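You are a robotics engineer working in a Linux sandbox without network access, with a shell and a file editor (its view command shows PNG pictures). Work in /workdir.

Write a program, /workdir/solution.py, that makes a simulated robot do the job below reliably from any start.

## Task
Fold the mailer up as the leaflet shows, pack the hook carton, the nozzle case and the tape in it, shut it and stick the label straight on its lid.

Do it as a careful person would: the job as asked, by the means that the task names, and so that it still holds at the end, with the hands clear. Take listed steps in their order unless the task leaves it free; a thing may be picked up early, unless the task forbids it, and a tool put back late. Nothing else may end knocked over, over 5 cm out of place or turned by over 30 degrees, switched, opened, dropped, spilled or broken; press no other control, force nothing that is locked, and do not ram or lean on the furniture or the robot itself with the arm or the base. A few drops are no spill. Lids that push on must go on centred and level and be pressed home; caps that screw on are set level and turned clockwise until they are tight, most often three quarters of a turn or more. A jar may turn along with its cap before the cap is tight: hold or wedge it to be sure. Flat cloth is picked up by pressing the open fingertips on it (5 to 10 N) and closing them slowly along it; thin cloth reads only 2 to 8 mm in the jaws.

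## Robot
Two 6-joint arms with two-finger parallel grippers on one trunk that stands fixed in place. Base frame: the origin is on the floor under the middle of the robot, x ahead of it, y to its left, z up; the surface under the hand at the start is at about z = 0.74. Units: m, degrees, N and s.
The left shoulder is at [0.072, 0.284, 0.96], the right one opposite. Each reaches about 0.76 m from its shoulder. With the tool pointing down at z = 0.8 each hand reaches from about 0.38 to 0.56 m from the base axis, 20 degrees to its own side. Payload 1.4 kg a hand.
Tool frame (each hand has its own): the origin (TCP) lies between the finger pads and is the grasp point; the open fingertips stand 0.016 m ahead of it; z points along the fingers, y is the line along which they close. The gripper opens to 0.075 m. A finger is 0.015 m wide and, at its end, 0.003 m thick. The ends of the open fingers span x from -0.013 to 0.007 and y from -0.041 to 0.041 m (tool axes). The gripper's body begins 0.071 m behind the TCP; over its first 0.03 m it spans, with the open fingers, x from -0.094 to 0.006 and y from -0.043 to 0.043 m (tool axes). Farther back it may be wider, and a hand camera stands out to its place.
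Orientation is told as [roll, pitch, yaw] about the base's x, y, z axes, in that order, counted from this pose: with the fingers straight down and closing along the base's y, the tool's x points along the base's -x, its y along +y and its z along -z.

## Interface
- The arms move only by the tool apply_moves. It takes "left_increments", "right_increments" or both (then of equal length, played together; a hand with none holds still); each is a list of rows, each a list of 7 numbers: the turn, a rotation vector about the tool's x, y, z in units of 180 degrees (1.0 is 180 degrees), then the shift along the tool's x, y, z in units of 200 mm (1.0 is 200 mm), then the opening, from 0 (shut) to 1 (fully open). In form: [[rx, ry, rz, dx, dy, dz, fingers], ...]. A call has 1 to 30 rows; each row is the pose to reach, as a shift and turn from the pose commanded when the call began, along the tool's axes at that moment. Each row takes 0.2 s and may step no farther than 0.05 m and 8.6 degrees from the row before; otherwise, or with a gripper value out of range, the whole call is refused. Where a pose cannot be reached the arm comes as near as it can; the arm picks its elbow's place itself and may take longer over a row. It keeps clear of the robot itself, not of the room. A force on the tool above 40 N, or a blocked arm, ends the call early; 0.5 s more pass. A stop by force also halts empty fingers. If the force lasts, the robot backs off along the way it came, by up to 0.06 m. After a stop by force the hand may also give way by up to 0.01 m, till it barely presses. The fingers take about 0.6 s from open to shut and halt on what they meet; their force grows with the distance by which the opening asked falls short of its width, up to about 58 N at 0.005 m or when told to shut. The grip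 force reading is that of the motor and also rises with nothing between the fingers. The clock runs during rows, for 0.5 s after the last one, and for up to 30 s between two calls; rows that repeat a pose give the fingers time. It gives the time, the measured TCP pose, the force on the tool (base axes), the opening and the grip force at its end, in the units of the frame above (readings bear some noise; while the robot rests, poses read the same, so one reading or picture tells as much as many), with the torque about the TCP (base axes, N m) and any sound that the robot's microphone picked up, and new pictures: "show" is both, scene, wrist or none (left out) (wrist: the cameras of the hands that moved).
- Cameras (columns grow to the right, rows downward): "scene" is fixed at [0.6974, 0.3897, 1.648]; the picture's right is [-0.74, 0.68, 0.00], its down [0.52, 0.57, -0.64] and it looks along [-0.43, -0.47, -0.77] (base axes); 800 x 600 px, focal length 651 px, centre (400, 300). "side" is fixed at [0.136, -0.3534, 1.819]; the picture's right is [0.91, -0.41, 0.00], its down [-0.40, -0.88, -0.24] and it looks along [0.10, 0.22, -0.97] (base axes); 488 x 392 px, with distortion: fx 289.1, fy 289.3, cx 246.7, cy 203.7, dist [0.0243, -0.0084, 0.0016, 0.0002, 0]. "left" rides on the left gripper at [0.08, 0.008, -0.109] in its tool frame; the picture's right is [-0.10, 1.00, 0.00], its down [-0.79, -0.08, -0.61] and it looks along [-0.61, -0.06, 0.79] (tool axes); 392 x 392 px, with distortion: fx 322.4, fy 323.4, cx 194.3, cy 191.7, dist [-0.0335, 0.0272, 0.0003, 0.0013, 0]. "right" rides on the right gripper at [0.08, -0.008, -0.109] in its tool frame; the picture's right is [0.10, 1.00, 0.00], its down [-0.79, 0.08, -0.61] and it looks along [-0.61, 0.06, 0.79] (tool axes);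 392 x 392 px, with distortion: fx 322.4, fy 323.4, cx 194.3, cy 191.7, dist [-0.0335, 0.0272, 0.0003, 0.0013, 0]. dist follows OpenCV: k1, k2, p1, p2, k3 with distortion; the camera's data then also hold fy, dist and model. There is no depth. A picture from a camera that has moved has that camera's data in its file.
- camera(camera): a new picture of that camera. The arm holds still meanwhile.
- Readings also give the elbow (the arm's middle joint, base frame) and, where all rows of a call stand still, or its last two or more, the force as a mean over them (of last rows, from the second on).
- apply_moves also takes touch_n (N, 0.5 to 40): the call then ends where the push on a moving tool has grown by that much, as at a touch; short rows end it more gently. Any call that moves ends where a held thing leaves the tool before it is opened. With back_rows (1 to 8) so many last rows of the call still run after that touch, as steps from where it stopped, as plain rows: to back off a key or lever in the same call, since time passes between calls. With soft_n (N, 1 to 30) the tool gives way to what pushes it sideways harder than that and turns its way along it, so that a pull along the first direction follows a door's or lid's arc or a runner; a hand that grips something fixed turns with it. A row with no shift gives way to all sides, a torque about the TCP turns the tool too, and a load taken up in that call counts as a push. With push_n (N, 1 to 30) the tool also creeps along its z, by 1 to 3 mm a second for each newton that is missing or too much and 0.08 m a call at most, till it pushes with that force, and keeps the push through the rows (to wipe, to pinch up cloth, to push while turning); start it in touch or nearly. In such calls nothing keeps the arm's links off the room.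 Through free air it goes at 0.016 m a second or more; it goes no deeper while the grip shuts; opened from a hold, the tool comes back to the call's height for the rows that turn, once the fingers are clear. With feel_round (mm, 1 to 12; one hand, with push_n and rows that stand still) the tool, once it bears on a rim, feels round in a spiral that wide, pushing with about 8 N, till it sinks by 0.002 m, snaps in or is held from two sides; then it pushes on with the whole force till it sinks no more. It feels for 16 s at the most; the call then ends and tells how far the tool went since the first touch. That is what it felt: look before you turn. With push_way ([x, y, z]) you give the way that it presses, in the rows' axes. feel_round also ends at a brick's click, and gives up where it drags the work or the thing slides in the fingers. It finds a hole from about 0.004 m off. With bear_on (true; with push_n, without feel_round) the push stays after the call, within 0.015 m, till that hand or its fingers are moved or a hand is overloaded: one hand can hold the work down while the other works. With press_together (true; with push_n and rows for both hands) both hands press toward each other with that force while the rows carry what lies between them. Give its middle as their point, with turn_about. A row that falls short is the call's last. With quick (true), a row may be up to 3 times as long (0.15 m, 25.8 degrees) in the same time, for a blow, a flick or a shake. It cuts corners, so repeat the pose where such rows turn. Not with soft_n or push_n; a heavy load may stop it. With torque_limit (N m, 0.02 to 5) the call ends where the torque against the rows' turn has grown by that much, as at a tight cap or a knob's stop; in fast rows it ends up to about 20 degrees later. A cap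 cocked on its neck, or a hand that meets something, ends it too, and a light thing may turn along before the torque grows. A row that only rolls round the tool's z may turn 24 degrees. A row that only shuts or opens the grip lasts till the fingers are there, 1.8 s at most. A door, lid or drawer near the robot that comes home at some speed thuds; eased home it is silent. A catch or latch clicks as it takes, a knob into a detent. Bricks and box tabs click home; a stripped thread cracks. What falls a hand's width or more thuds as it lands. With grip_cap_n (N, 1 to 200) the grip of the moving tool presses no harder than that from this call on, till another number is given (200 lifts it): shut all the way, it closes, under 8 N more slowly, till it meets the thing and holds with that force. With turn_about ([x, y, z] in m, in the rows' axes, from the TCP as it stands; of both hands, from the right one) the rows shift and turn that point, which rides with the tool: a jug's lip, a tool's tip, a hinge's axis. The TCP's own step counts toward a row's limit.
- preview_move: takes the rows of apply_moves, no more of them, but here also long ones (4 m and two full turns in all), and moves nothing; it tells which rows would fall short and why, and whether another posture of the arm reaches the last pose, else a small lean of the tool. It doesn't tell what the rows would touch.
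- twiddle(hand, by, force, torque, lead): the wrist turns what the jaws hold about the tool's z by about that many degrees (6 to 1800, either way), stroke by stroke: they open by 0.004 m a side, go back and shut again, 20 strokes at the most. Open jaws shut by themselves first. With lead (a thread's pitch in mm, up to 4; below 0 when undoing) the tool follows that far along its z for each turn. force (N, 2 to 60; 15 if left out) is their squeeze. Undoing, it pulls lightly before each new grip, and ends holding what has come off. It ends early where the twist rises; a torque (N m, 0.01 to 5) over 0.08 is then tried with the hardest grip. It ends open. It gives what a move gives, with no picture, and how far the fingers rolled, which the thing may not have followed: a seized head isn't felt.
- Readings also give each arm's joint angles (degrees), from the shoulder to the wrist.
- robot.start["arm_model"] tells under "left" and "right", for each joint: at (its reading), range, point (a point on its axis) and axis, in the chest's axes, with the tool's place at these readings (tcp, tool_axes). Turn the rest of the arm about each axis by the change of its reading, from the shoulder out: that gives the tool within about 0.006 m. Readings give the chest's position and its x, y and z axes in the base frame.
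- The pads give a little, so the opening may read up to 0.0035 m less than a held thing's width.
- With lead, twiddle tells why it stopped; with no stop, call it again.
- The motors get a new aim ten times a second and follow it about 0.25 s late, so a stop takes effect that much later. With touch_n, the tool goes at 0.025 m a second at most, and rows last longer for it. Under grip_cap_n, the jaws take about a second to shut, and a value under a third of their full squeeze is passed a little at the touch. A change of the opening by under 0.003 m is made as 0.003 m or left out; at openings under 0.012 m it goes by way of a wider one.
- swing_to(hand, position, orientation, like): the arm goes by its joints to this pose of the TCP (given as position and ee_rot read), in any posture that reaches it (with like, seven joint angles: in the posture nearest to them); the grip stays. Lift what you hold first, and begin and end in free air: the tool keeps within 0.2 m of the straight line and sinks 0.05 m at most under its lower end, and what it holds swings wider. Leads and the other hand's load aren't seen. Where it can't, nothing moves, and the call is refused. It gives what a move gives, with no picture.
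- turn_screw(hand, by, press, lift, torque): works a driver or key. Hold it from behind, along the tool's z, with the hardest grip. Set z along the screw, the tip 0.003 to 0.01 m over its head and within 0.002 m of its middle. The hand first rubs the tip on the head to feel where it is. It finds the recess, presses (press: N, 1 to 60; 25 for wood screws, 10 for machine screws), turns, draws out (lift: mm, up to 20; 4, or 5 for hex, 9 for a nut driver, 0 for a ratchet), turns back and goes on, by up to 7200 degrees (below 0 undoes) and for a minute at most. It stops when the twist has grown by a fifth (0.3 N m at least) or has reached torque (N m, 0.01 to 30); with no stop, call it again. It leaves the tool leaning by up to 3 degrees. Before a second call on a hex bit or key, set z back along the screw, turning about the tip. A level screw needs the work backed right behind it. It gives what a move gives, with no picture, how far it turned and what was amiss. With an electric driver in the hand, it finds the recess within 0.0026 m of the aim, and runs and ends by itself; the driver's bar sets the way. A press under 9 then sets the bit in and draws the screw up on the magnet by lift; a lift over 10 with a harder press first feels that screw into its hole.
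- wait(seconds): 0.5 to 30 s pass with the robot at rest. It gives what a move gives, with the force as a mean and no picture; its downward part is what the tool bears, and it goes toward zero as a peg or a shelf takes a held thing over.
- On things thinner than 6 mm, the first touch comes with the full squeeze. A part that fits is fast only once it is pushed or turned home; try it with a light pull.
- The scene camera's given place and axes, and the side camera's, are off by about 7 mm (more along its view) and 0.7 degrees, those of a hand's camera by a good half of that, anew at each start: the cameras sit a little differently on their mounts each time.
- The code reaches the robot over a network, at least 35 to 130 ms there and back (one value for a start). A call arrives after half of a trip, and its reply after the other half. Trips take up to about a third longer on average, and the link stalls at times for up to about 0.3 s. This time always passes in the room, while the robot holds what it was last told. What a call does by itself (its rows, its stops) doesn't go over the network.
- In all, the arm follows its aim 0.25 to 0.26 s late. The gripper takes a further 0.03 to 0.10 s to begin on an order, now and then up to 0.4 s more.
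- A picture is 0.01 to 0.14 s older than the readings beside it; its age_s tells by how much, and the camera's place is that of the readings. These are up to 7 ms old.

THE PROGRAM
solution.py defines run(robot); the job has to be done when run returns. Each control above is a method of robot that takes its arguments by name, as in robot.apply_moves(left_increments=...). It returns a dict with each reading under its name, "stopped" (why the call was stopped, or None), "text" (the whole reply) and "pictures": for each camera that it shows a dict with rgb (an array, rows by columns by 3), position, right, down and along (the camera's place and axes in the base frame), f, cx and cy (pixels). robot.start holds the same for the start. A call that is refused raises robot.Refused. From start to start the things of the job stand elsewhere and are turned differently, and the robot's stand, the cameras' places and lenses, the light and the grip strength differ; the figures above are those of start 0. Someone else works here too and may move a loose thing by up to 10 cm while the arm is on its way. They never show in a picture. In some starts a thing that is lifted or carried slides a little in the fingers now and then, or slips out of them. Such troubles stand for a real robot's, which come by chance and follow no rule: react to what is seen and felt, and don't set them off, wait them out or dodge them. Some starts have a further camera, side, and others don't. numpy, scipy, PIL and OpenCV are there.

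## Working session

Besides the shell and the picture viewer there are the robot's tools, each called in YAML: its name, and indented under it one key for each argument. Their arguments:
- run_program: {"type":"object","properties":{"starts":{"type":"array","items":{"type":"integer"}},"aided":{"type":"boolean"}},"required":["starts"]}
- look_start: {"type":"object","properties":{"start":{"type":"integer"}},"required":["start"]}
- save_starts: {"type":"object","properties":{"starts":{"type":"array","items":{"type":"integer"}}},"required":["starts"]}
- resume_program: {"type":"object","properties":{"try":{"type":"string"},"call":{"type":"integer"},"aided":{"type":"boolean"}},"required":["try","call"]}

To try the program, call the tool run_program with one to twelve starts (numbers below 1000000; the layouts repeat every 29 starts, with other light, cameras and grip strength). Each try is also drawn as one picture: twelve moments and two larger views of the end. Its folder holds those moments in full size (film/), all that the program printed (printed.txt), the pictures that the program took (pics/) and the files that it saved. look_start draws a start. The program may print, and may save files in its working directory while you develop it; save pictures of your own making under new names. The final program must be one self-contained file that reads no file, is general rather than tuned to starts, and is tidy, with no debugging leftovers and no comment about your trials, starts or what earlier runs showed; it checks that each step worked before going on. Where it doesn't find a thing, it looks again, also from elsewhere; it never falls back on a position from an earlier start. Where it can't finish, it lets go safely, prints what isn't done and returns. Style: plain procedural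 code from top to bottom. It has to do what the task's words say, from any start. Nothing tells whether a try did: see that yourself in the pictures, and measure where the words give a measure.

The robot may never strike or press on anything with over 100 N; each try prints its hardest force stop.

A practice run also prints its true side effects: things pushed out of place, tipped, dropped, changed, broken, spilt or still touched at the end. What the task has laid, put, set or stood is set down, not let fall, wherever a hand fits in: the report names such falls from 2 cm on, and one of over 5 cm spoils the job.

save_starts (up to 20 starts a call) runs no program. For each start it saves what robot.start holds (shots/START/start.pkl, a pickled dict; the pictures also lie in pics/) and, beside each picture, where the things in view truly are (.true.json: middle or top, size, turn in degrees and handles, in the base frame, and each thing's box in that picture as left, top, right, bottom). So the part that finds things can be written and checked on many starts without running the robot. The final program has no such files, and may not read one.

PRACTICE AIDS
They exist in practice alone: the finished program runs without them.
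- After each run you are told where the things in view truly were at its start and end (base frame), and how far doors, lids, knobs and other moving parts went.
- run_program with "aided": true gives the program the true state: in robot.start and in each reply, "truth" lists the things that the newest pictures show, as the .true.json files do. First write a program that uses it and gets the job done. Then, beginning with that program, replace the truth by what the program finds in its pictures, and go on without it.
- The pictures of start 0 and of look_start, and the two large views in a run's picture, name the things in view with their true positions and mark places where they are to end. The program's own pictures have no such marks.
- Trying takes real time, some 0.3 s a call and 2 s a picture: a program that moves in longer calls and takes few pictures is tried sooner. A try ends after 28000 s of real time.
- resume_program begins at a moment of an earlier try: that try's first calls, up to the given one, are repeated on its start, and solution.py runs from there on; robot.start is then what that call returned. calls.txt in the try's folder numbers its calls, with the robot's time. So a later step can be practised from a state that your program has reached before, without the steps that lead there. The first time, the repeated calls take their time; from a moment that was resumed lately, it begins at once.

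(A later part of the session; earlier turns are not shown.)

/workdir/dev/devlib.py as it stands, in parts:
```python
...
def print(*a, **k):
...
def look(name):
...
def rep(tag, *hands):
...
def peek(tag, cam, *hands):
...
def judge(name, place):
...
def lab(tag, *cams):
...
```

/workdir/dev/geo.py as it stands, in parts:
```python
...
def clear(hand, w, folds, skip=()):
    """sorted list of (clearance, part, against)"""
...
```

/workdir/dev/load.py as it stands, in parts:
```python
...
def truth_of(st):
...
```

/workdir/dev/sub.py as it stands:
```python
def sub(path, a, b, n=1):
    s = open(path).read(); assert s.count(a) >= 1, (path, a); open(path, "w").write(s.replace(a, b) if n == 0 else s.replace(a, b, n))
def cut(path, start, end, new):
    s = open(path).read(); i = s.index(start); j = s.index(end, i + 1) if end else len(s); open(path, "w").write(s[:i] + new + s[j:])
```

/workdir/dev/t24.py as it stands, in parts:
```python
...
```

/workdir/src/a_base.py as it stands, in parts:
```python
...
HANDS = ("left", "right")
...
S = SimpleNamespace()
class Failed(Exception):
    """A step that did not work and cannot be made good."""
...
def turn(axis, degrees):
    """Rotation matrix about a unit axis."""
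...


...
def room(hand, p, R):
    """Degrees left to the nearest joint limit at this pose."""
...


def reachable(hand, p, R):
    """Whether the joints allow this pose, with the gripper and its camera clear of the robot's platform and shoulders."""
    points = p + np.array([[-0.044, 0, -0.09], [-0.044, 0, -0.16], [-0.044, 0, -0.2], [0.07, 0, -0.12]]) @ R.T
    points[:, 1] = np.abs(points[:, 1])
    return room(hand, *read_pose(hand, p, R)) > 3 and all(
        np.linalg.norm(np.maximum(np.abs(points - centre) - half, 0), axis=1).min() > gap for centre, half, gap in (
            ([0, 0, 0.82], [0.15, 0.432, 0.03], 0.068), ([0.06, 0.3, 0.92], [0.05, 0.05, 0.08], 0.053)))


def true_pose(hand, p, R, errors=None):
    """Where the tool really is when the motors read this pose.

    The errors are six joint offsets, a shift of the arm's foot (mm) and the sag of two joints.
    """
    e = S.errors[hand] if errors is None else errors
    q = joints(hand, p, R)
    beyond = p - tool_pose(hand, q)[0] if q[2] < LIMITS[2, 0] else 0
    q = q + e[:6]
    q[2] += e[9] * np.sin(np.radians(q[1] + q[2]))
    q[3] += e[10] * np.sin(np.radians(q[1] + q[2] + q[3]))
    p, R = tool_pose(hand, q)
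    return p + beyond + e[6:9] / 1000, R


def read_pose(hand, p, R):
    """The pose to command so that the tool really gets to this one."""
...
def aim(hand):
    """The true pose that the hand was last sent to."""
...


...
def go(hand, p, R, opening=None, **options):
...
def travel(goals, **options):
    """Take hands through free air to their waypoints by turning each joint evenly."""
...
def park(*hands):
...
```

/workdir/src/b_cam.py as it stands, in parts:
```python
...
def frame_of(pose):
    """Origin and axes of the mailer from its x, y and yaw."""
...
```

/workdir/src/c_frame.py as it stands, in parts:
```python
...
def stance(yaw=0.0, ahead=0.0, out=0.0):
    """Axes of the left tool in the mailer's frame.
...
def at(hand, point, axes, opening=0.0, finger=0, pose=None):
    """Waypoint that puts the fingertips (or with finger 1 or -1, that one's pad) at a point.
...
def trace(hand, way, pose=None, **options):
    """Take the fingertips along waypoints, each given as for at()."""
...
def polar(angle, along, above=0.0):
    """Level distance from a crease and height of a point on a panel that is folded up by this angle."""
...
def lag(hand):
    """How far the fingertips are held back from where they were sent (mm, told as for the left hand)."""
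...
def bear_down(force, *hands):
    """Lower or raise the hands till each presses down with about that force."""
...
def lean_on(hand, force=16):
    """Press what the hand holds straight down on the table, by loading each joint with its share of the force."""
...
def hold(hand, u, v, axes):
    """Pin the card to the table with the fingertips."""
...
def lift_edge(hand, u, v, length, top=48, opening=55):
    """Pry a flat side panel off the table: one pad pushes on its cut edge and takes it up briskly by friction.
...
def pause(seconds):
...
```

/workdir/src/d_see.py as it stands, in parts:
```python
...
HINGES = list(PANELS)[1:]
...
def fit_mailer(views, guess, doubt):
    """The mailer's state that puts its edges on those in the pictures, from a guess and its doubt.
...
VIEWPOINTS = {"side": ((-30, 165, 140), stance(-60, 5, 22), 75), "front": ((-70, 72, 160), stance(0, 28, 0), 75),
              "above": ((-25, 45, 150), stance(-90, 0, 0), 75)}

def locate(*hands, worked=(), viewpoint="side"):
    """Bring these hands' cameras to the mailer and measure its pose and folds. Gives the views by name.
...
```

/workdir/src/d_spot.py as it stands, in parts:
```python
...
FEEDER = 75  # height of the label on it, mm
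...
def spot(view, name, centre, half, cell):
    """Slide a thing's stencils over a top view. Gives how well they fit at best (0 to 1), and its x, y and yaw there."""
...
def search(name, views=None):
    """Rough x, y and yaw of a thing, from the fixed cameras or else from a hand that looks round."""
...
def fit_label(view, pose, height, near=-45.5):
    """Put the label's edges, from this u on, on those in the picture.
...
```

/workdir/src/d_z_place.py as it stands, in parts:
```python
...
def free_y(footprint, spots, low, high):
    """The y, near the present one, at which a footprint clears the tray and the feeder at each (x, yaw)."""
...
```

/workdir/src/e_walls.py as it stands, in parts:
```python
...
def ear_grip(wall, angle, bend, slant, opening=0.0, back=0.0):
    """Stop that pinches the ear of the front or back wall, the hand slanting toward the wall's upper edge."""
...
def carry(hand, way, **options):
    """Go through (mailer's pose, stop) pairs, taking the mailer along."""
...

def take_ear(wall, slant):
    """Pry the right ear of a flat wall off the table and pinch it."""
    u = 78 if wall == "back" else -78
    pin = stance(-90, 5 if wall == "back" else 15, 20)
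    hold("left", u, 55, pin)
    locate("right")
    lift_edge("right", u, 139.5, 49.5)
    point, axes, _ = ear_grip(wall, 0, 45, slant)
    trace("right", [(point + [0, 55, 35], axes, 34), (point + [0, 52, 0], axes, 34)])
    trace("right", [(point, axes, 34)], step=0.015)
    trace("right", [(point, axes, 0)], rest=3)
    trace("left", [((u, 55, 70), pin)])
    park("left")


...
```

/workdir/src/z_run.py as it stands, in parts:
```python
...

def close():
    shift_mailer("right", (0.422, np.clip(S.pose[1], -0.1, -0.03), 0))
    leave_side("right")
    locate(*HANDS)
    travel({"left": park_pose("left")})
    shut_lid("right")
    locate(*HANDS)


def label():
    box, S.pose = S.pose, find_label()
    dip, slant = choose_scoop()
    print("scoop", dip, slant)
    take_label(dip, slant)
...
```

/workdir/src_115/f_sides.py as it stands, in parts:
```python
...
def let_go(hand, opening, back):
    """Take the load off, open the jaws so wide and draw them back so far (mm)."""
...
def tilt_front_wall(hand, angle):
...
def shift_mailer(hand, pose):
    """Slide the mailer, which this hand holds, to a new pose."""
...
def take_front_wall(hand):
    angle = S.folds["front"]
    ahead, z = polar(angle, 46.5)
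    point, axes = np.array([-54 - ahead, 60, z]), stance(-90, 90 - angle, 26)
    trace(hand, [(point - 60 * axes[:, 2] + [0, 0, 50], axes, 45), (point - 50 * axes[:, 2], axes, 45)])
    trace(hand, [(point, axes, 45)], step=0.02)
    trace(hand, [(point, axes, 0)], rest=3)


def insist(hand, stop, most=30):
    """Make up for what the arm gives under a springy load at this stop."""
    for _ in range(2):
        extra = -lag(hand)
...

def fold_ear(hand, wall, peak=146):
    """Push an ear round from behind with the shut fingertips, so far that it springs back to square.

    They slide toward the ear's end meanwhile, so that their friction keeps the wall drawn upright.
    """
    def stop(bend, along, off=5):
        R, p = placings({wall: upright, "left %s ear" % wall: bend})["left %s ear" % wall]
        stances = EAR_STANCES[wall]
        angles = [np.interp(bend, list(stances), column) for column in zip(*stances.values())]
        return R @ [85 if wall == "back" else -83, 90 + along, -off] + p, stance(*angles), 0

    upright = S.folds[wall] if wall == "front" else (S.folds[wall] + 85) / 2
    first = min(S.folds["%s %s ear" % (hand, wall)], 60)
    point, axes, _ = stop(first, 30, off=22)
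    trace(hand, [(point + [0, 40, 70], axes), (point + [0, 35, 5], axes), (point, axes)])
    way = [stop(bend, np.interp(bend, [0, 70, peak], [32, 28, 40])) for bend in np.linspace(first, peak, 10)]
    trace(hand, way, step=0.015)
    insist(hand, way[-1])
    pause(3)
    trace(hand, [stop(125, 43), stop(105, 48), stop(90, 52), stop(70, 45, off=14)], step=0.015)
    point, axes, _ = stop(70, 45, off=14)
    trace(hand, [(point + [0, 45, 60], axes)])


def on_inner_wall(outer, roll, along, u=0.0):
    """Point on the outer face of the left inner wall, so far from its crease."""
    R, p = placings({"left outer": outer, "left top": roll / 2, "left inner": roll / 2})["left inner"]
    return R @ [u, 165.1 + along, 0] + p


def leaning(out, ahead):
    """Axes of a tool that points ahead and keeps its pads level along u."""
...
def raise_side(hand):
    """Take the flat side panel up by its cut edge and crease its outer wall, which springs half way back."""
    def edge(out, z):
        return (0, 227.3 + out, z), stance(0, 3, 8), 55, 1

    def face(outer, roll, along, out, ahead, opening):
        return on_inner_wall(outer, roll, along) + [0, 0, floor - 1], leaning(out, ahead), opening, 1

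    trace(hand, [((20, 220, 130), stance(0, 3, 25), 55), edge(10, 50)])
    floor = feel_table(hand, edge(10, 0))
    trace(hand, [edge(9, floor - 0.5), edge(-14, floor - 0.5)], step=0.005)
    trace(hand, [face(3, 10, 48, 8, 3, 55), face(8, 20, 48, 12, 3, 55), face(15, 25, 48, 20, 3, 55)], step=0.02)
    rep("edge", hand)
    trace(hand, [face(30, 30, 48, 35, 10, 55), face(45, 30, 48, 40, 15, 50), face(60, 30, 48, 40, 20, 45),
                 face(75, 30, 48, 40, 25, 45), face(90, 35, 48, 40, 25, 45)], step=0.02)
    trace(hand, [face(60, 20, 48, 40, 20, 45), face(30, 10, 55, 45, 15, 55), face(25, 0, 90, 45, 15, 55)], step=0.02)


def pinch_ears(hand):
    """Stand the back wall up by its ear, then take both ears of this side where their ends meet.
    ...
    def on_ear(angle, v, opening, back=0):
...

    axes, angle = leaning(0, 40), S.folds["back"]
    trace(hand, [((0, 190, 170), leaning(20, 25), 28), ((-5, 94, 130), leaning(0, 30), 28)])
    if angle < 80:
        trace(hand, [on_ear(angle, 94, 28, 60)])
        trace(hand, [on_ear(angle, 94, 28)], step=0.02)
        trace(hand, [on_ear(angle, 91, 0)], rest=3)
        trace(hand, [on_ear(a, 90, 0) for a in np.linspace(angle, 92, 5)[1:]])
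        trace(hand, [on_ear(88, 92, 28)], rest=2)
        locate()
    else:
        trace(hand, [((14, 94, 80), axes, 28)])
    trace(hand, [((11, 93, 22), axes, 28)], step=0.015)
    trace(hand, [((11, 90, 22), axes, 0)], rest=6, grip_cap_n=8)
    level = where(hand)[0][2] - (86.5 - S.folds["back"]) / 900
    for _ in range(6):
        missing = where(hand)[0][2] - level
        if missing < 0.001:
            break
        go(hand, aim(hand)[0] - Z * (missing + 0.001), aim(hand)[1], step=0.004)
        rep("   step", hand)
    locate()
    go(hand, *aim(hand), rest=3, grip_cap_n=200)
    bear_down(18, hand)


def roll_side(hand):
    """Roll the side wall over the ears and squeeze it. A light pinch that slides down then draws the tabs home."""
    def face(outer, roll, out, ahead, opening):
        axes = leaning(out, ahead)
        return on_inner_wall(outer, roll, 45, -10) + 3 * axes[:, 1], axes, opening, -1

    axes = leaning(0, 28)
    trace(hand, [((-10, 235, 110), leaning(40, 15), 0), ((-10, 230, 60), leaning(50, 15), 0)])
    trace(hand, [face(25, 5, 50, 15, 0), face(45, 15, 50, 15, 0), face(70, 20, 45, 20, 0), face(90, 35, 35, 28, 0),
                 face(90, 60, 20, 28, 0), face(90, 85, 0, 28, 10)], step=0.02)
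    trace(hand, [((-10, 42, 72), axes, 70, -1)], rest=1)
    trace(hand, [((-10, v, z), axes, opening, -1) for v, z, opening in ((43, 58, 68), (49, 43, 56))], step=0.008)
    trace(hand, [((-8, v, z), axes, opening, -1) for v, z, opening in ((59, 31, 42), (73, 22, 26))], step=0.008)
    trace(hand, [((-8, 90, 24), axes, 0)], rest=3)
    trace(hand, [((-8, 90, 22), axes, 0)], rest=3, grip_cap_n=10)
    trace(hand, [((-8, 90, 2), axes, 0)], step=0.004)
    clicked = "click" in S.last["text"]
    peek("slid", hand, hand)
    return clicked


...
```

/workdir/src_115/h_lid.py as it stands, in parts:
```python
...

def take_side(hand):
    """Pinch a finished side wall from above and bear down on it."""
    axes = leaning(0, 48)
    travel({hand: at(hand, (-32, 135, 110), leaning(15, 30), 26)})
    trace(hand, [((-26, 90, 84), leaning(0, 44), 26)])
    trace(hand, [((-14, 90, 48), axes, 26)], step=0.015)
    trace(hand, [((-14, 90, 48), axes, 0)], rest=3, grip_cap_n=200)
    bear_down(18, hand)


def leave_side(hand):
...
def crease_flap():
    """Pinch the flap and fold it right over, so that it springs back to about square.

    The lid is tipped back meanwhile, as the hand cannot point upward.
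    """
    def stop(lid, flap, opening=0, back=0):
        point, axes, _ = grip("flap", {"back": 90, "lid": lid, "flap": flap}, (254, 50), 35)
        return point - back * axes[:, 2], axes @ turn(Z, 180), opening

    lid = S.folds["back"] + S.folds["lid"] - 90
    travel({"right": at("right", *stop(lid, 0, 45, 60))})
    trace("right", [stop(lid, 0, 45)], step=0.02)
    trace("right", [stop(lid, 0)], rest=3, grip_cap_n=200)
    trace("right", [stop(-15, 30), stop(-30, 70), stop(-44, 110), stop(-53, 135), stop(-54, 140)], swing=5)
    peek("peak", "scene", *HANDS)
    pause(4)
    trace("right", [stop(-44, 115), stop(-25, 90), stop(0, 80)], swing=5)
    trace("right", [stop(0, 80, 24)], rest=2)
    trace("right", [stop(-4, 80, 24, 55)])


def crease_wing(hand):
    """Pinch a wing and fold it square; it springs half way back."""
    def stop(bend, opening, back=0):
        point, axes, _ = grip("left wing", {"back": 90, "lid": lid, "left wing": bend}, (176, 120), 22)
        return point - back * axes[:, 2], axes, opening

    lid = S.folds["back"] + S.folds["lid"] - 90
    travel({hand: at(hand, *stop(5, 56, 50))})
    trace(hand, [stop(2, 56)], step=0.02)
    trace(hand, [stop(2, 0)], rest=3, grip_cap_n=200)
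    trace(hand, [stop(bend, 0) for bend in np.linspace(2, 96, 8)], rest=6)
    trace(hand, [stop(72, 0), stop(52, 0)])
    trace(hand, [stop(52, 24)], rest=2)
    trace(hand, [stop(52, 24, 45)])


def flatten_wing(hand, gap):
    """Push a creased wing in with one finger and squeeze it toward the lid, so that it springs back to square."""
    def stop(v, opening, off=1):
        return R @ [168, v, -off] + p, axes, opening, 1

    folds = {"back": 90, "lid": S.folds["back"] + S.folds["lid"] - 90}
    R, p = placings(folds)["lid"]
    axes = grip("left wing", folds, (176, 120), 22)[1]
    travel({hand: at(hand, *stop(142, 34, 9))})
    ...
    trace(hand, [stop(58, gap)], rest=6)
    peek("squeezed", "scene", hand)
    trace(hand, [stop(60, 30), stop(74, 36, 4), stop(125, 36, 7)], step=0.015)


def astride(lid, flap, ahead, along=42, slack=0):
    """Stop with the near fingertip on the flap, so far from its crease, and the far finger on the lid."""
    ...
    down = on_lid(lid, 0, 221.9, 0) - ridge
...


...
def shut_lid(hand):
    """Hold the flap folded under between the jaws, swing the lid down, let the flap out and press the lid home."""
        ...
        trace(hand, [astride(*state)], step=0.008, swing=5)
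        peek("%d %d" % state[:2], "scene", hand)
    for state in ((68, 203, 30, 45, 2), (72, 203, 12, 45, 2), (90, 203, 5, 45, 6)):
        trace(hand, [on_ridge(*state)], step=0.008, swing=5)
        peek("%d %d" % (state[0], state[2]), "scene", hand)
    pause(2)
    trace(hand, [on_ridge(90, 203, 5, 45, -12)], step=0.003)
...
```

```bash
cd /workdir && python3 - <<'EOF'
exec(open("/workdir/dev/sub.py").read())
cut("src/a_base.py", "    return room(hand, *read_pose(hand, p, R)) > 3 and all(", "def true_pose", '''    gaps = [np.linalg.norm(np.maximum(np.abs(points - centre) - half, 0), axis=1)
            for centre, half in (([0, 0, 0.82], [0.15, 0.432, 0.03]), ([0.06, 0.3, 0.92], [0.05, 0.05, 0.08]))]
    return room(hand, *read_pose(hand, p, R)) > 3 and (np.array(gaps) > [0.068, 0.068, 0.068, 0.05]).all()


''')
sub("src/d_see.py", '"above": ((-25, 45, 150), stance(-90, 0, 0), 75)', '"above": ((-25, 45, 150), stance(-90, 5, 8), 75)')

# ---- walls
cut("src/e_walls.py", "def take_ear", None, '''def pinches_card(hand):
    return 0.0008 < S.last[hand + "_opening"] < 0.014


def take_ear(wall, slant):
    """Pry the right ear of a flat wall off the table and pinch it."""
    u = 78 if wall == "back" else -78
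    pin = stance(-90, 5 if wall == "back" else 15, 20)
    locate("left")
    hold("left", u, 55, pin)
    for _ in range(3):
        locate("right")
        lift_edge("right", u, 139.5, 49.5)
        point, axes, _ = ear_grip(wall, 0, 45, slant)
        trace("right", [(point + [0, 55, 35], axes, 34), (point + [0, 52, 0], axes, 34)])
        trace("right", [(point, axes, 34)], step=0.015)
        trace("right", [(point, axes, 0)], rest=3)
        rep("ear", "right")  #dev
        if pinches_card("right"):
            trace("left", [((u, 55, 70), pin)])
            return park("left")
        trace("right", [(point, axes, 34), (point + [0, 52, 10], axes, 34)])
    raise Failed("the %s wall's ear is not caught" % wall)


def raise_back_wall(y):
    """Carry the blank by the ear to where the hand has room, take a new grip and fold the wall well over."""
    trace("right", [ear_grip("back", angle, 50, 0) for angle in (0, 15, 30, 42, 54)], step=0.015)
    carry("right", [((0.35, y, -15), ear_grip("back", 54, 50, 0))], step=0.015)
    pause(2)
    trace("right", [ear_grip("back", 40, 45, 0), ear_grip("back", 26, 34, 0)], step=0.015)
    trace("right", [ear_grip("back", 26, 34, 0, 20)], rest=2)
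    locate("left", worked={"back": 23, "right back ear": 28})
    park("left")
    trace("right", [ear_grip("back", 24, 40, 40, 20)])
    trace("right", [ear_grip("back", 24, 40, 40)], rest=3)
    rep("ear", "right")  #dev
    way = [((x, y, yaw), ear_grip("back", angle, bend, 40)) for angle, bend, x, yaw in [
        (40, 48, 0.35, -12), (60, 40, 0.36, -8), (80, 20, 0.38, -4), (100, 0, 0.39, 0), (120, -8, 0.39, 0),
        (135, -12, 0.39, 0), (143, -13, 0.39, 0)]]
    carry("right", way, step=0.015)
    pause(3)
    carry("right", way[:2:-1] + [((0.43, y, 13 + 50 * y), ear_grip("back", 86, 10, 40))], step=0.015)
    trace("right", [ear_grip("back", 86, 10, 40, 25)], rest=3)
    trace("right", [ear_grip("back", 86, 10, 40, 25, 55)])
    trace("right", [((-5, 195, 115), stance(-20, 12, 18), 55)])
    locate("right", worked={"back": 77, "right back ear": 3, "right wing": -10})
    if S.folds["back"] < 60:
        raise Failed("the back wall does not stand")


def raise_front_wall(y):
    """Fold the front wall over by its ear, stand it upright and hand it to the left hand."""
    way = [((x, y, yaw + 50 * y), ear_grip("front", angle, bend, 45)) for angle, bend, x, yaw in [
        (30, 45, 0.43, 14), (60, 30, 0.41, 14), (80, 15, 0.39, 14), (100, 3, 0.37, 14), (120, -6, 0.35, 18)]]
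    carry("right", way, step=0.015)
    pause(5)
    carry("right", [way[-2], ((0.39, y, 0), ear_grip("front", 92, 15, 45))], step=0.015)
    locate("left", worked={"front": 90, "right front ear": 10, "back": 72})
    if S.folds["front"] < 55:
        raise Failed("the front wall does not stand")
    take_front_wall("left")
    let_go("right", 25, 55)
    trace("right", [((-60, 190, 130), stance(0, 3, 25), 25)])


def raise_walls():
    take_ear("back", 0)
    y = free_y("walls", [(0.35, -15), (0.43, 14), (0.35, 18)], -0.11, 0.09)
    raise_back_wall(y)
    take_ear("front", 45)
    raise_front_wall(y)
''')

# ---- sides
f = "src/f_sides.py"
sub(f, '''    trace(hand, [(point, axes, 0)], rest=3)


def insist''', '''    trace(hand, [(point, axes, 0)], rest=3)
    if not pinches_card(hand):
        raise Failed("the front wall is not caught")


def insist''')
sub(f, "def fold_ear(hand, wall, peak=146):", "def fold_ear(hand, wall, peak):")
sub(f, '''    rep("edge", hand)\n''', "")
sub(f, '''        trace(hand, [on_ear(88, 92, 28)], rest=2)
        locate()
''', '''        trace(hand, [on_ear(88, 92, 28)], rest=2)
        locate(worked={"back": 78, hand + " back ear": 78})
''')
cut(f, '''        rep("   step", hand)''', "def roll_side", '''    locate(worked={"back": 87, hand + " back ear": 91, hand + " front ear": 91})
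    go(hand, *aim(hand), rest=3, grip_cap_n=200)
    lean_on(hand)


''')
cut(f, '''    trace(hand, [((-8, 90, 24), axes, 0)], rest=3)''', None, '''    S.heard.clear()
    for u, z in ((-8, 24), (0, 18), (-14, 28)):
        trace(hand, [((u, 90, z), axes, 0)], rest=3, grip_cap_n=200)
        rep("squeezed", hand)  #dev
        trace(hand, [((u, 90, z - 2), axes, 0)], rest=3, grip_cap_n=10)
        trace(hand, [((u, 90, 2), axes, 0)], step=0.004)
        peek("slid", hand, hand)  #dev
        if "click" in S.heard:
            locked = {hand + " " + panel: angle for panel, angle in LOCKED_SIDE.items()}
            S.folds.update(locked, front=89.5, back=89)
            return S.locked.update(locked)
        trace(hand, [((u, 86, 26), axes, 30)], step=0.008)
    raise Failed("the %s side wall does not lock" % hand)


def hold_side(hand):
    """Pinch the finished side wall, the hand leaning well back out of the other one's way."""
    axes = leaning(0, 44)
    trace(hand, [((-5, 90, 20), leaning(0, 28), 24)], rest=2, grip_cap_n=200)
    trace(hand, [((8, 90, 22), axes, 24)])
    trace(hand, [((8, 90, 22), axes, 0)], rest=3)
    lean_on(hand)


def prepare_side(hand):
    """Fold both ears of a side in and take its wall off the table, while the other hand holds the front wall."""
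    locate(hand, worked={"front": 81})
    for wall in ("back", "front"):
        ear = "%s %s ear" % (hand, wall)
        for peak in (146, 154, 160):
            fold_ear(hand, wall, peak)
            locate(hand, worked={ear: 79, "back": 65})
            if S.folds[ear] > 67:
                break
        else:
            raise Failed("the %s does not stay in" % ear)
    for _ in range(3):
        raise_side(hand)
        locate(hand, worked={hand + " outer": 43, hand + " top": 6})
        if S.folds[hand + " outer"] > 25:
            return
    raise Failed("the %s side wall does not come up" % hand)


def prepare_sides():
    tilt_front_wall("left", 82)
    shift_mailer("left", (0.39, free_y("right side", [(0.39, 0)], -0.09, 0.12), 0))
    lean_on("left")
    prepare_side("right")
    shift_mailer("left", (0.39, free_y("left side", [(0.39, 0)], -0.15, 0.06), 0))
    locate("right")
    take_front_wall("right")
    let_go("left", 45, 70)
    lean_on("right")
    prepare_side("left")


def lock_sides():
    tilt_front_wall("right", 90)
    locate("left", worked={"front": 89})
    pinch_ears("left")
    let_go("right", 45, 70)
    locate("right", worked={"front": 87})
    roll_side("right")
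    hold_side("right")
    let_go("left", 28, 80)
    locate("left")
    roll_side("left")
    for hand in HANDS:
        let_go(hand, 30, 80)
    locate(*HANDS)
    park(*HANDS)
''')
sub(f, "def on_inner_wall", '''LOCKED_SIDE = {"outer": 89.6, "top": 81, "inner": 98.5, "front ear": 89.5, "back ear": 89.5}


def on_inner_wall''')

# ---- lid
f = "src/h_lid.py"
sub(f, '''rest=3, grip_cap_n=200)
    bear_down(18, hand)
''', '''rest=3, grip_cap_n=200)
    if not pinches_card(hand):
        raise Failed("the %s side wall is not caught" % hand)
''')
sub(f, '''    peek("peak", "scene", *HANDS)\n''', '''    peek("peak", "scene", *HANDS)  #dev\n''')
sub(f, '''    lid = S.folds["back"] + S.folds["lid"] - 90
    travel({"right": at("right", *stop(lid, 0, 45, 60))})
    trace("right", [stop(lid, 0, 45)], step=0.02)
    trace("right", [stop(lid, 0)], rest=3, grip_cap_n=200)
''', '''    lid, flap = lid_lean(), S.folds["flap"]
    travel({"right": at("right", *stop(lid, flap, 45, 60))})
    trace("right", [stop(lid, flap, 45)], step=0.02)
    trace("right", [stop(lid, flap)], rest=3, grip_cap_n=200)
''')
sub(f, '''def take_side(hand):''', '''def lid_lean():
    """How far the lid has come from upright toward shut."""
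    return S.folds["back"] + S.folds["lid"] - 90


def take_side(hand):''')
sub(f, "Pinch a finished side wall from above and bear down on it.", "Pinch a finished side wall from above.")
sub(f, '''    lid = S.folds["back"] + S.folds["lid"] - 90
    travel({hand: at(hand, *stop(5, 56, 50))})
    trace(hand, [stop(2, 56)], step=0.02)
    trace(hand, [stop(2, 0)], rest=3, grip_cap_n=200)
''', '''    lid, first = lid_lean(), max(S.folds[hand + " wing"], -8) + 2
    travel({hand: at(hand, *stop(first + 3, 56, 50))})
    trace(hand, [stop(first, 56)], step=0.02)
    trace(hand, [stop(first, 0)], rest=3, grip_cap_n=200)
''')
sub(f, "np.linspace(2, 96, 8)", "np.linspace(first, 96, 8)")
sub(f, '''"lid": S.folds["back"] + S.folds["lid"] - 90}''', '''"lid": lid_lean()}''')
sub(f, '''    peek("squeezed", "scene", hand)\n''', '''    peek("squeezed", "scene", hand)  #dev\n''')
sub(f, "def astride", '''def fold_wing(hand):
    """Fold a wing till it stays about square; a wing that stands out would catch on the side wall."""
    wing = hand + " wing"
    locate(hand, viewpoint="front")
    for gap in (11, 11, 9.5, 8):
        if S.folds[wing] < 35:
            crease_wing(hand)
            locate(hand, worked={wing: 50}, viewpoint="front")
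        if S.folds[wing] >= 35:
            flatten_wing(hand, gap)
            locate(hand, worked={wing: 83}, viewpoint="front")
        if S.folds[wing] > 79.5:
            return
    raise Failed("the %s does not stay in" % wing)


def crease_lid():
    locate("left")
    take_side("left")
    shift_mailer("left", (0.45, free_y("box", [(0.45, 0)], -0.09, 0.01), 0))
    lean_on("left", 20)
    locate("right", viewpoint="front")
    for _ in range(2):
        crease_flap()
        locate("right", worked={"flap": 76, "lid": -5}, viewpoint="front")
        if S.folds["flap"] > 55:
            break
    else:
        raise Failed("the flap does not stay folded")
    shift_mailer("left", (0.405, free_y("wings", [(0.405, 0)], -0.06, 0.05), 0))
    lean_on("left")
    fold_wing("right")
    take_side("right")
    leave_side("left")
    shift_mailer("right", (0.405, free_y("wings", [(0.405, 0)], -0.15, 0.05), 0))
    lean_on("right")
    fold_wing("left")


def astride''')
sub(f, '''    lid = S.folds["back"] + S.folds["lid"] - 90
    point, *rest''', '''    lid = lid_lean()
    point, *rest''')
sub(f, '''        peek("%d %d" % state[:2], "scene", hand)\n''', '''        peek("%d %d" % state[:2], "scene", hand)  #dev\n''')
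sub(f, '''        peek("%d %d" % (state[0], state[2]), "scene", hand)\n''', '''        peek("%d %d" % (state[0], state[2]), "scene", hand)  #dev\n''')
open(f, "a").write('''

def close():
    shift_mailer("right", (0.42, np.clip(S.pose[1], -0.08, -0.02), -17))
    leave_side("right")
    park("left")
    locate("right", viewpoint="front")
    shut_lid("right")
    S.locked.update(("flap", "left wing", "right wing"))
    locate("right", worked={"lid": 90})
    if lid_lean() < 84:
        raise Failed("the lid does not stay shut")
''')
EOF
cat > src/i_label.py <<'EOF'


# ---------------------------------------------------------------- the label

LID = 67.5  # height of the shut lid, mm
LABEL_PLACE = -20  # v of the label's middle on it, mm


def label_grip(dip, slant, u, v, z, opening=0.0, roll=0.0):
    """Stop for the lower pad, with the jaws over and under the label's near edge.

    The hand slants in from the left, and the plane between its jaws dips toward the label's far edge.
    """
    axes = turn(X, roll) @ turn(Y, dip) @ turn(Z, -slant) @ np.column_stack([-Y, -Z, X])
    return np.array([u, v, z], float), axes, opening, 1


def on_corner(dip, back=0):
    """Place along u and height of the pinch when the label's near strip is bent up by the dip."""
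    out, z = polar(dip, 17 + back)
    return -15 - out, z - 1.5


def choose_scoop(place):
    """Dip and slant at which the left hand reaches the label, and a stop from which it sees it."""
    for dip in (35, 45, 30, 55, 65):
        for slant in (20, 25, 30, 15, 10):
            stops = [label_grip(dip, slant, u, v, FEEDER + z, opening, roll) for u, v, z, opening, roll in (
                (-60, 15, 60, 40, 0), (-62, 40, -8, 30, 0), (-30, 40, 10, 30, 0), (-30, 40, 80, 0, 24))]
            if all(reachable("left", *at("left", *stop, pose=place)[:2]) for stop in stops):
                return dip, slant, stops[0]
    raise Failed("the label is out of reach")


def find_label():
    """The label's x, y and yaw and its height (mm) as the left hand sees them, and that hand's dip and slant."""
    place = search("label")
    for _ in range(4):
        dip, slant, stop = choose_scoop(place)
        travel({"left": at("left", *stop, pose=place)})
        S.tag = "find label"  #dev
        view = look("left")
        score, seen = spot(view, "label", place, 0.16, 0.002)
        seen, level, share = fit_label(view, seen, FEEDER) if score > 0.4 else (place, 0, 0)
        print("label %.2f share %.2f level %.1f" % (score, share, level), (seen - place) * [1000, 1000, 1], dip, slant)  #dev
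        judge("label", seen)  #dev
        if share < 0.4:
            park("left")
            place = search("label")
        elif (np.abs(seen - place) < [0.015, 0.015, 8]).all():
            return seen, level, dip, slant
        else:
            place = seen
    raise Failed("the label is not seen well enough")


def take_label():
    """Scoop up the label's free left corner, pinch it and peel the label off sideways. Gives the hand's slant."""
    place, level, dip, slant = find_label()

    def stop(u, v, z, opening=0.0, roll=0.0):
        return label_grip(dip, slant, u, v, level + z, opening, roll)

    opening, (u, z) = np.interp(dip, [35, 65], [26, 42]), on_corner(dip)
    under = min(-36, -43.5 + 8 / np.tan(np.radians(dip)))
    trace("left", [stop(-62, 44, 30, opening), stop(-62, 44, -8, opening)], place, step=0.015)
    trace("left", [stop(under, 40, -8, opening)], place, step=0.008)
    trace("left", [stop(under, 40, -2, opening), stop(u, 40, z, opening)], place, step=0.005)
    trace("left", [stop(u, 40, z)], place, rest=3, grip_cap_n=200)
    lab("shut", "left")  #dev
    way = [stop(*([0, line, 0] + turn(X, roll) @ [u, 40 - line, z]), roll=roll)
           for roll, line in ((8, 28), (16, 25), (24, 15), (24, -10), (24, -50), (24, -150))]
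    trace("left", way, place, step=0.005, swing=3)
    lab("off", "left", "scene")  #dev
    return slant


def label_error(near):
    """How far the label lies from its place on the lid (u, v in mm, yaw) as the right hand sees both from above."""
    view = look("right")
    guess = np.r_[S.pose[:2] * 1000, 0, 0, 0, S.pose[2], [S.folds[hinge] for hinge in HINGES]]
    state, _ = fit_mailer([view], guess, np.r_[8, 8, 3, 1, 1, 3, [2 if hinge == "lid" else 0.3 for hinge in HINGES]])
    axes = turn(Z, state[5])[:2, :2]
    wanted = np.r_[(state[:2] + axes @ [1.5, LABEL_PLACE]) / 1000, state[5]]
    seen, level, share = fit_label(view, wanted, LID + state[2] + 1, near)
    error = np.r_[(seen - wanted)[:2] @ axes * 1000, seen[2] - wanted[2]]
    print("label error", error, "level %.1f share %.2f" % (level - state[2], share), (state - guess)[:6])  #dev
    lab("   ")  #dev
    return error if share > 0.4 else None


def lay_label(slant):
    """Lay the label on the lid and slide it straight, pin its far edge and draw the lower finger out."""
    def stop(u, v, z, opening=0.0):
        return label_grip(30, slant, u, v, LID + z, opening)

    (u, z), (out, up) = on_corner(30), on_corner(30, 40)
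    origin, axes = frame_of(S.pose)
    place = np.r_[(origin + axes @ [0.0015, LABEL_PLACE / 1000, 0])[:2], S.pose[2]]
    travel({"left": at("left", *stop(u, 40, 90), pose=place), "right": at("right", *VIEWPOINTS["lid"])})
    trace("left", [stop(u, 40, z + 1)], place, step=0.008)
    S.tag = "laid"  #dev
    for _ in range(5):
        error = label_error(-12)
        if error is None:
            raise Failed("the label is not seen on the lid")
        if (np.abs(error) < [1.5, 4, 1.2]).all():
            break
        place = place - np.r_[axes[:2, :2] @ error[:2] / 1000, error[2]]
        trace("left", [stop(u, 40, z + 1)], place, step=0.004, swing=2)
    pin = stance(0, 10, 22)
    travel({"right": at("right", (32, 50, 110), pin, 0)})
    trace("right", [((32, 40, LID + 8), pin)], step=0.012)
    trace("right", [((32, 40, LID - 2), pin)], step=0.004)
    bear_down(12, "right")
    rep("pinned", "right")  #dev
    lab("pinned", "scene")  #dev
    trace("left", [stop(u, 40, z + 1, 12)], place, rest=3)
    trace("left", [stop(out, 40, up + 1, 12)], place, step=0.005)
    lab("free", "scene")  #dev
    trace("left", [stop(out, 80, 80, 12)], place)
    park("left")


def press_label():
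    """Dab the label down all over, from its far edge to its near one; wiping would drag the box along."""
    axes, depth = stance(0, 10, 10), LID - lag("right")[2]
    way = [((32, 40, LID + 12), axes)]
    for u, columns in ((32, 1), (0, -1), (-30, 1)):
        for v in (60, 40, 20, 0, -20)[::columns]:
            way += [((u, v, z), axes) for z in (LID + 8, depth, depth, depth, LID + 8)]
    trace("right", way, step=0.02)
    trace("right", [((-40, 60, LID + 70), axes)])


def label():
    park("right")
    lay_label(take_label())
    press_label()
    locate("right", worked={"lid": 90}, viewpoint="lid")
    error = label_error(-45.5)
    park("right")
    if error is None or abs(error[2]) > 5 or lid_lean() < 84:
        raise Failed("the label does not lie straight on a shut lid")
EOF
rm src/z_run.py
python3 - <<'EOF'
exec(open("/workdir/dev/sub.py").read())
sub("/workdir/src/d_see.py", '"above": ((-25, 45, 150), stance(-90, 5, 8), 75)}', '"above": ((-25, 45, 150), stance(-90, 5, 8), 75), "lid": ((0, 85, 150), stance(-90, 5, -8), 75)}')
EOF
cat > dev/t26.py <<'EOF'
exec(open("/workdir/dev/load.py").read())
S.errors = {h: np.zeros(17) for h in HANDS}
for st in range(29):
    t = truth_of(st)["label"]; place = np.r_[t["centre"][:2], t["yaw"] + 90]
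    try: print(st, choose_scoop(place)[:2], end="; ")
    except Failed: print(st, place * [1000, 1000, 1], "FAIL")
print()
for stop in (VIEWPOINTS["lid"], ((0, 75, 130), stance(60, 0, 30), 0), ((-5, 60, 140), stance(-90, 5, 0), 75), ((-5, 60, 140), stance(-90, 5, 8), 75)):
    out = []
    for y in np.arange(-0.09, 0.01, 0.03):
        S.pose = np.array([0.42, y, -17]); p, R, _ = at("right", *stop); out.append("%3.0f%s" % (room("right", p, R), "" if reachable("right", p, R) else "!"))
    print(*out)
EOF
python3 dev/t26.py; python3 dev/t24.py | tail -1
```

```text
0 (35, 25); 1 (35, 20); 2 (35, 20); 3 (35, 20); 4 [286. 362.  11.] FAIL
5 (35, 20); 6 (35, 20); 7 (35, 20); 8 (35, 25); 9 (35, 20); 10 (35, 20); 11 (35, 20); 12 [334. 300.  25.] FAIL
13 (35, 20); 14 (35, 20); 15 (35, 20); 16 (35, 20); 17 (35, 20); 18 (35, 20); 19 (35, 20); 20 (35, 25); 21 (35, 20); 22 (35, 20); 23 (35, 30); 24 (35, 20); 25 (35, 20); 26 (35, 20); 27 (35, 20); 28 (35, 20); 
 21  18  15  11
 36  30  25  19
 29  26  24  21
 36  35  33  31
9 [(10, 'nozzle case', 4, 681, -523), (10, 'tape', 6, 738, -442), (12, 'hook carton', 0, 274, -362), (12, 'hook carton', 1, 273, -364), (12, 'hook carton', 2, 279, -364), (12, 'hook carton', 3, 281, -355), (12, 'hook carton', 6, 287, -382), (12, 'hook carton', 7, 286, -403), (12, 'nozzle case', 6, 190, -415)]
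```

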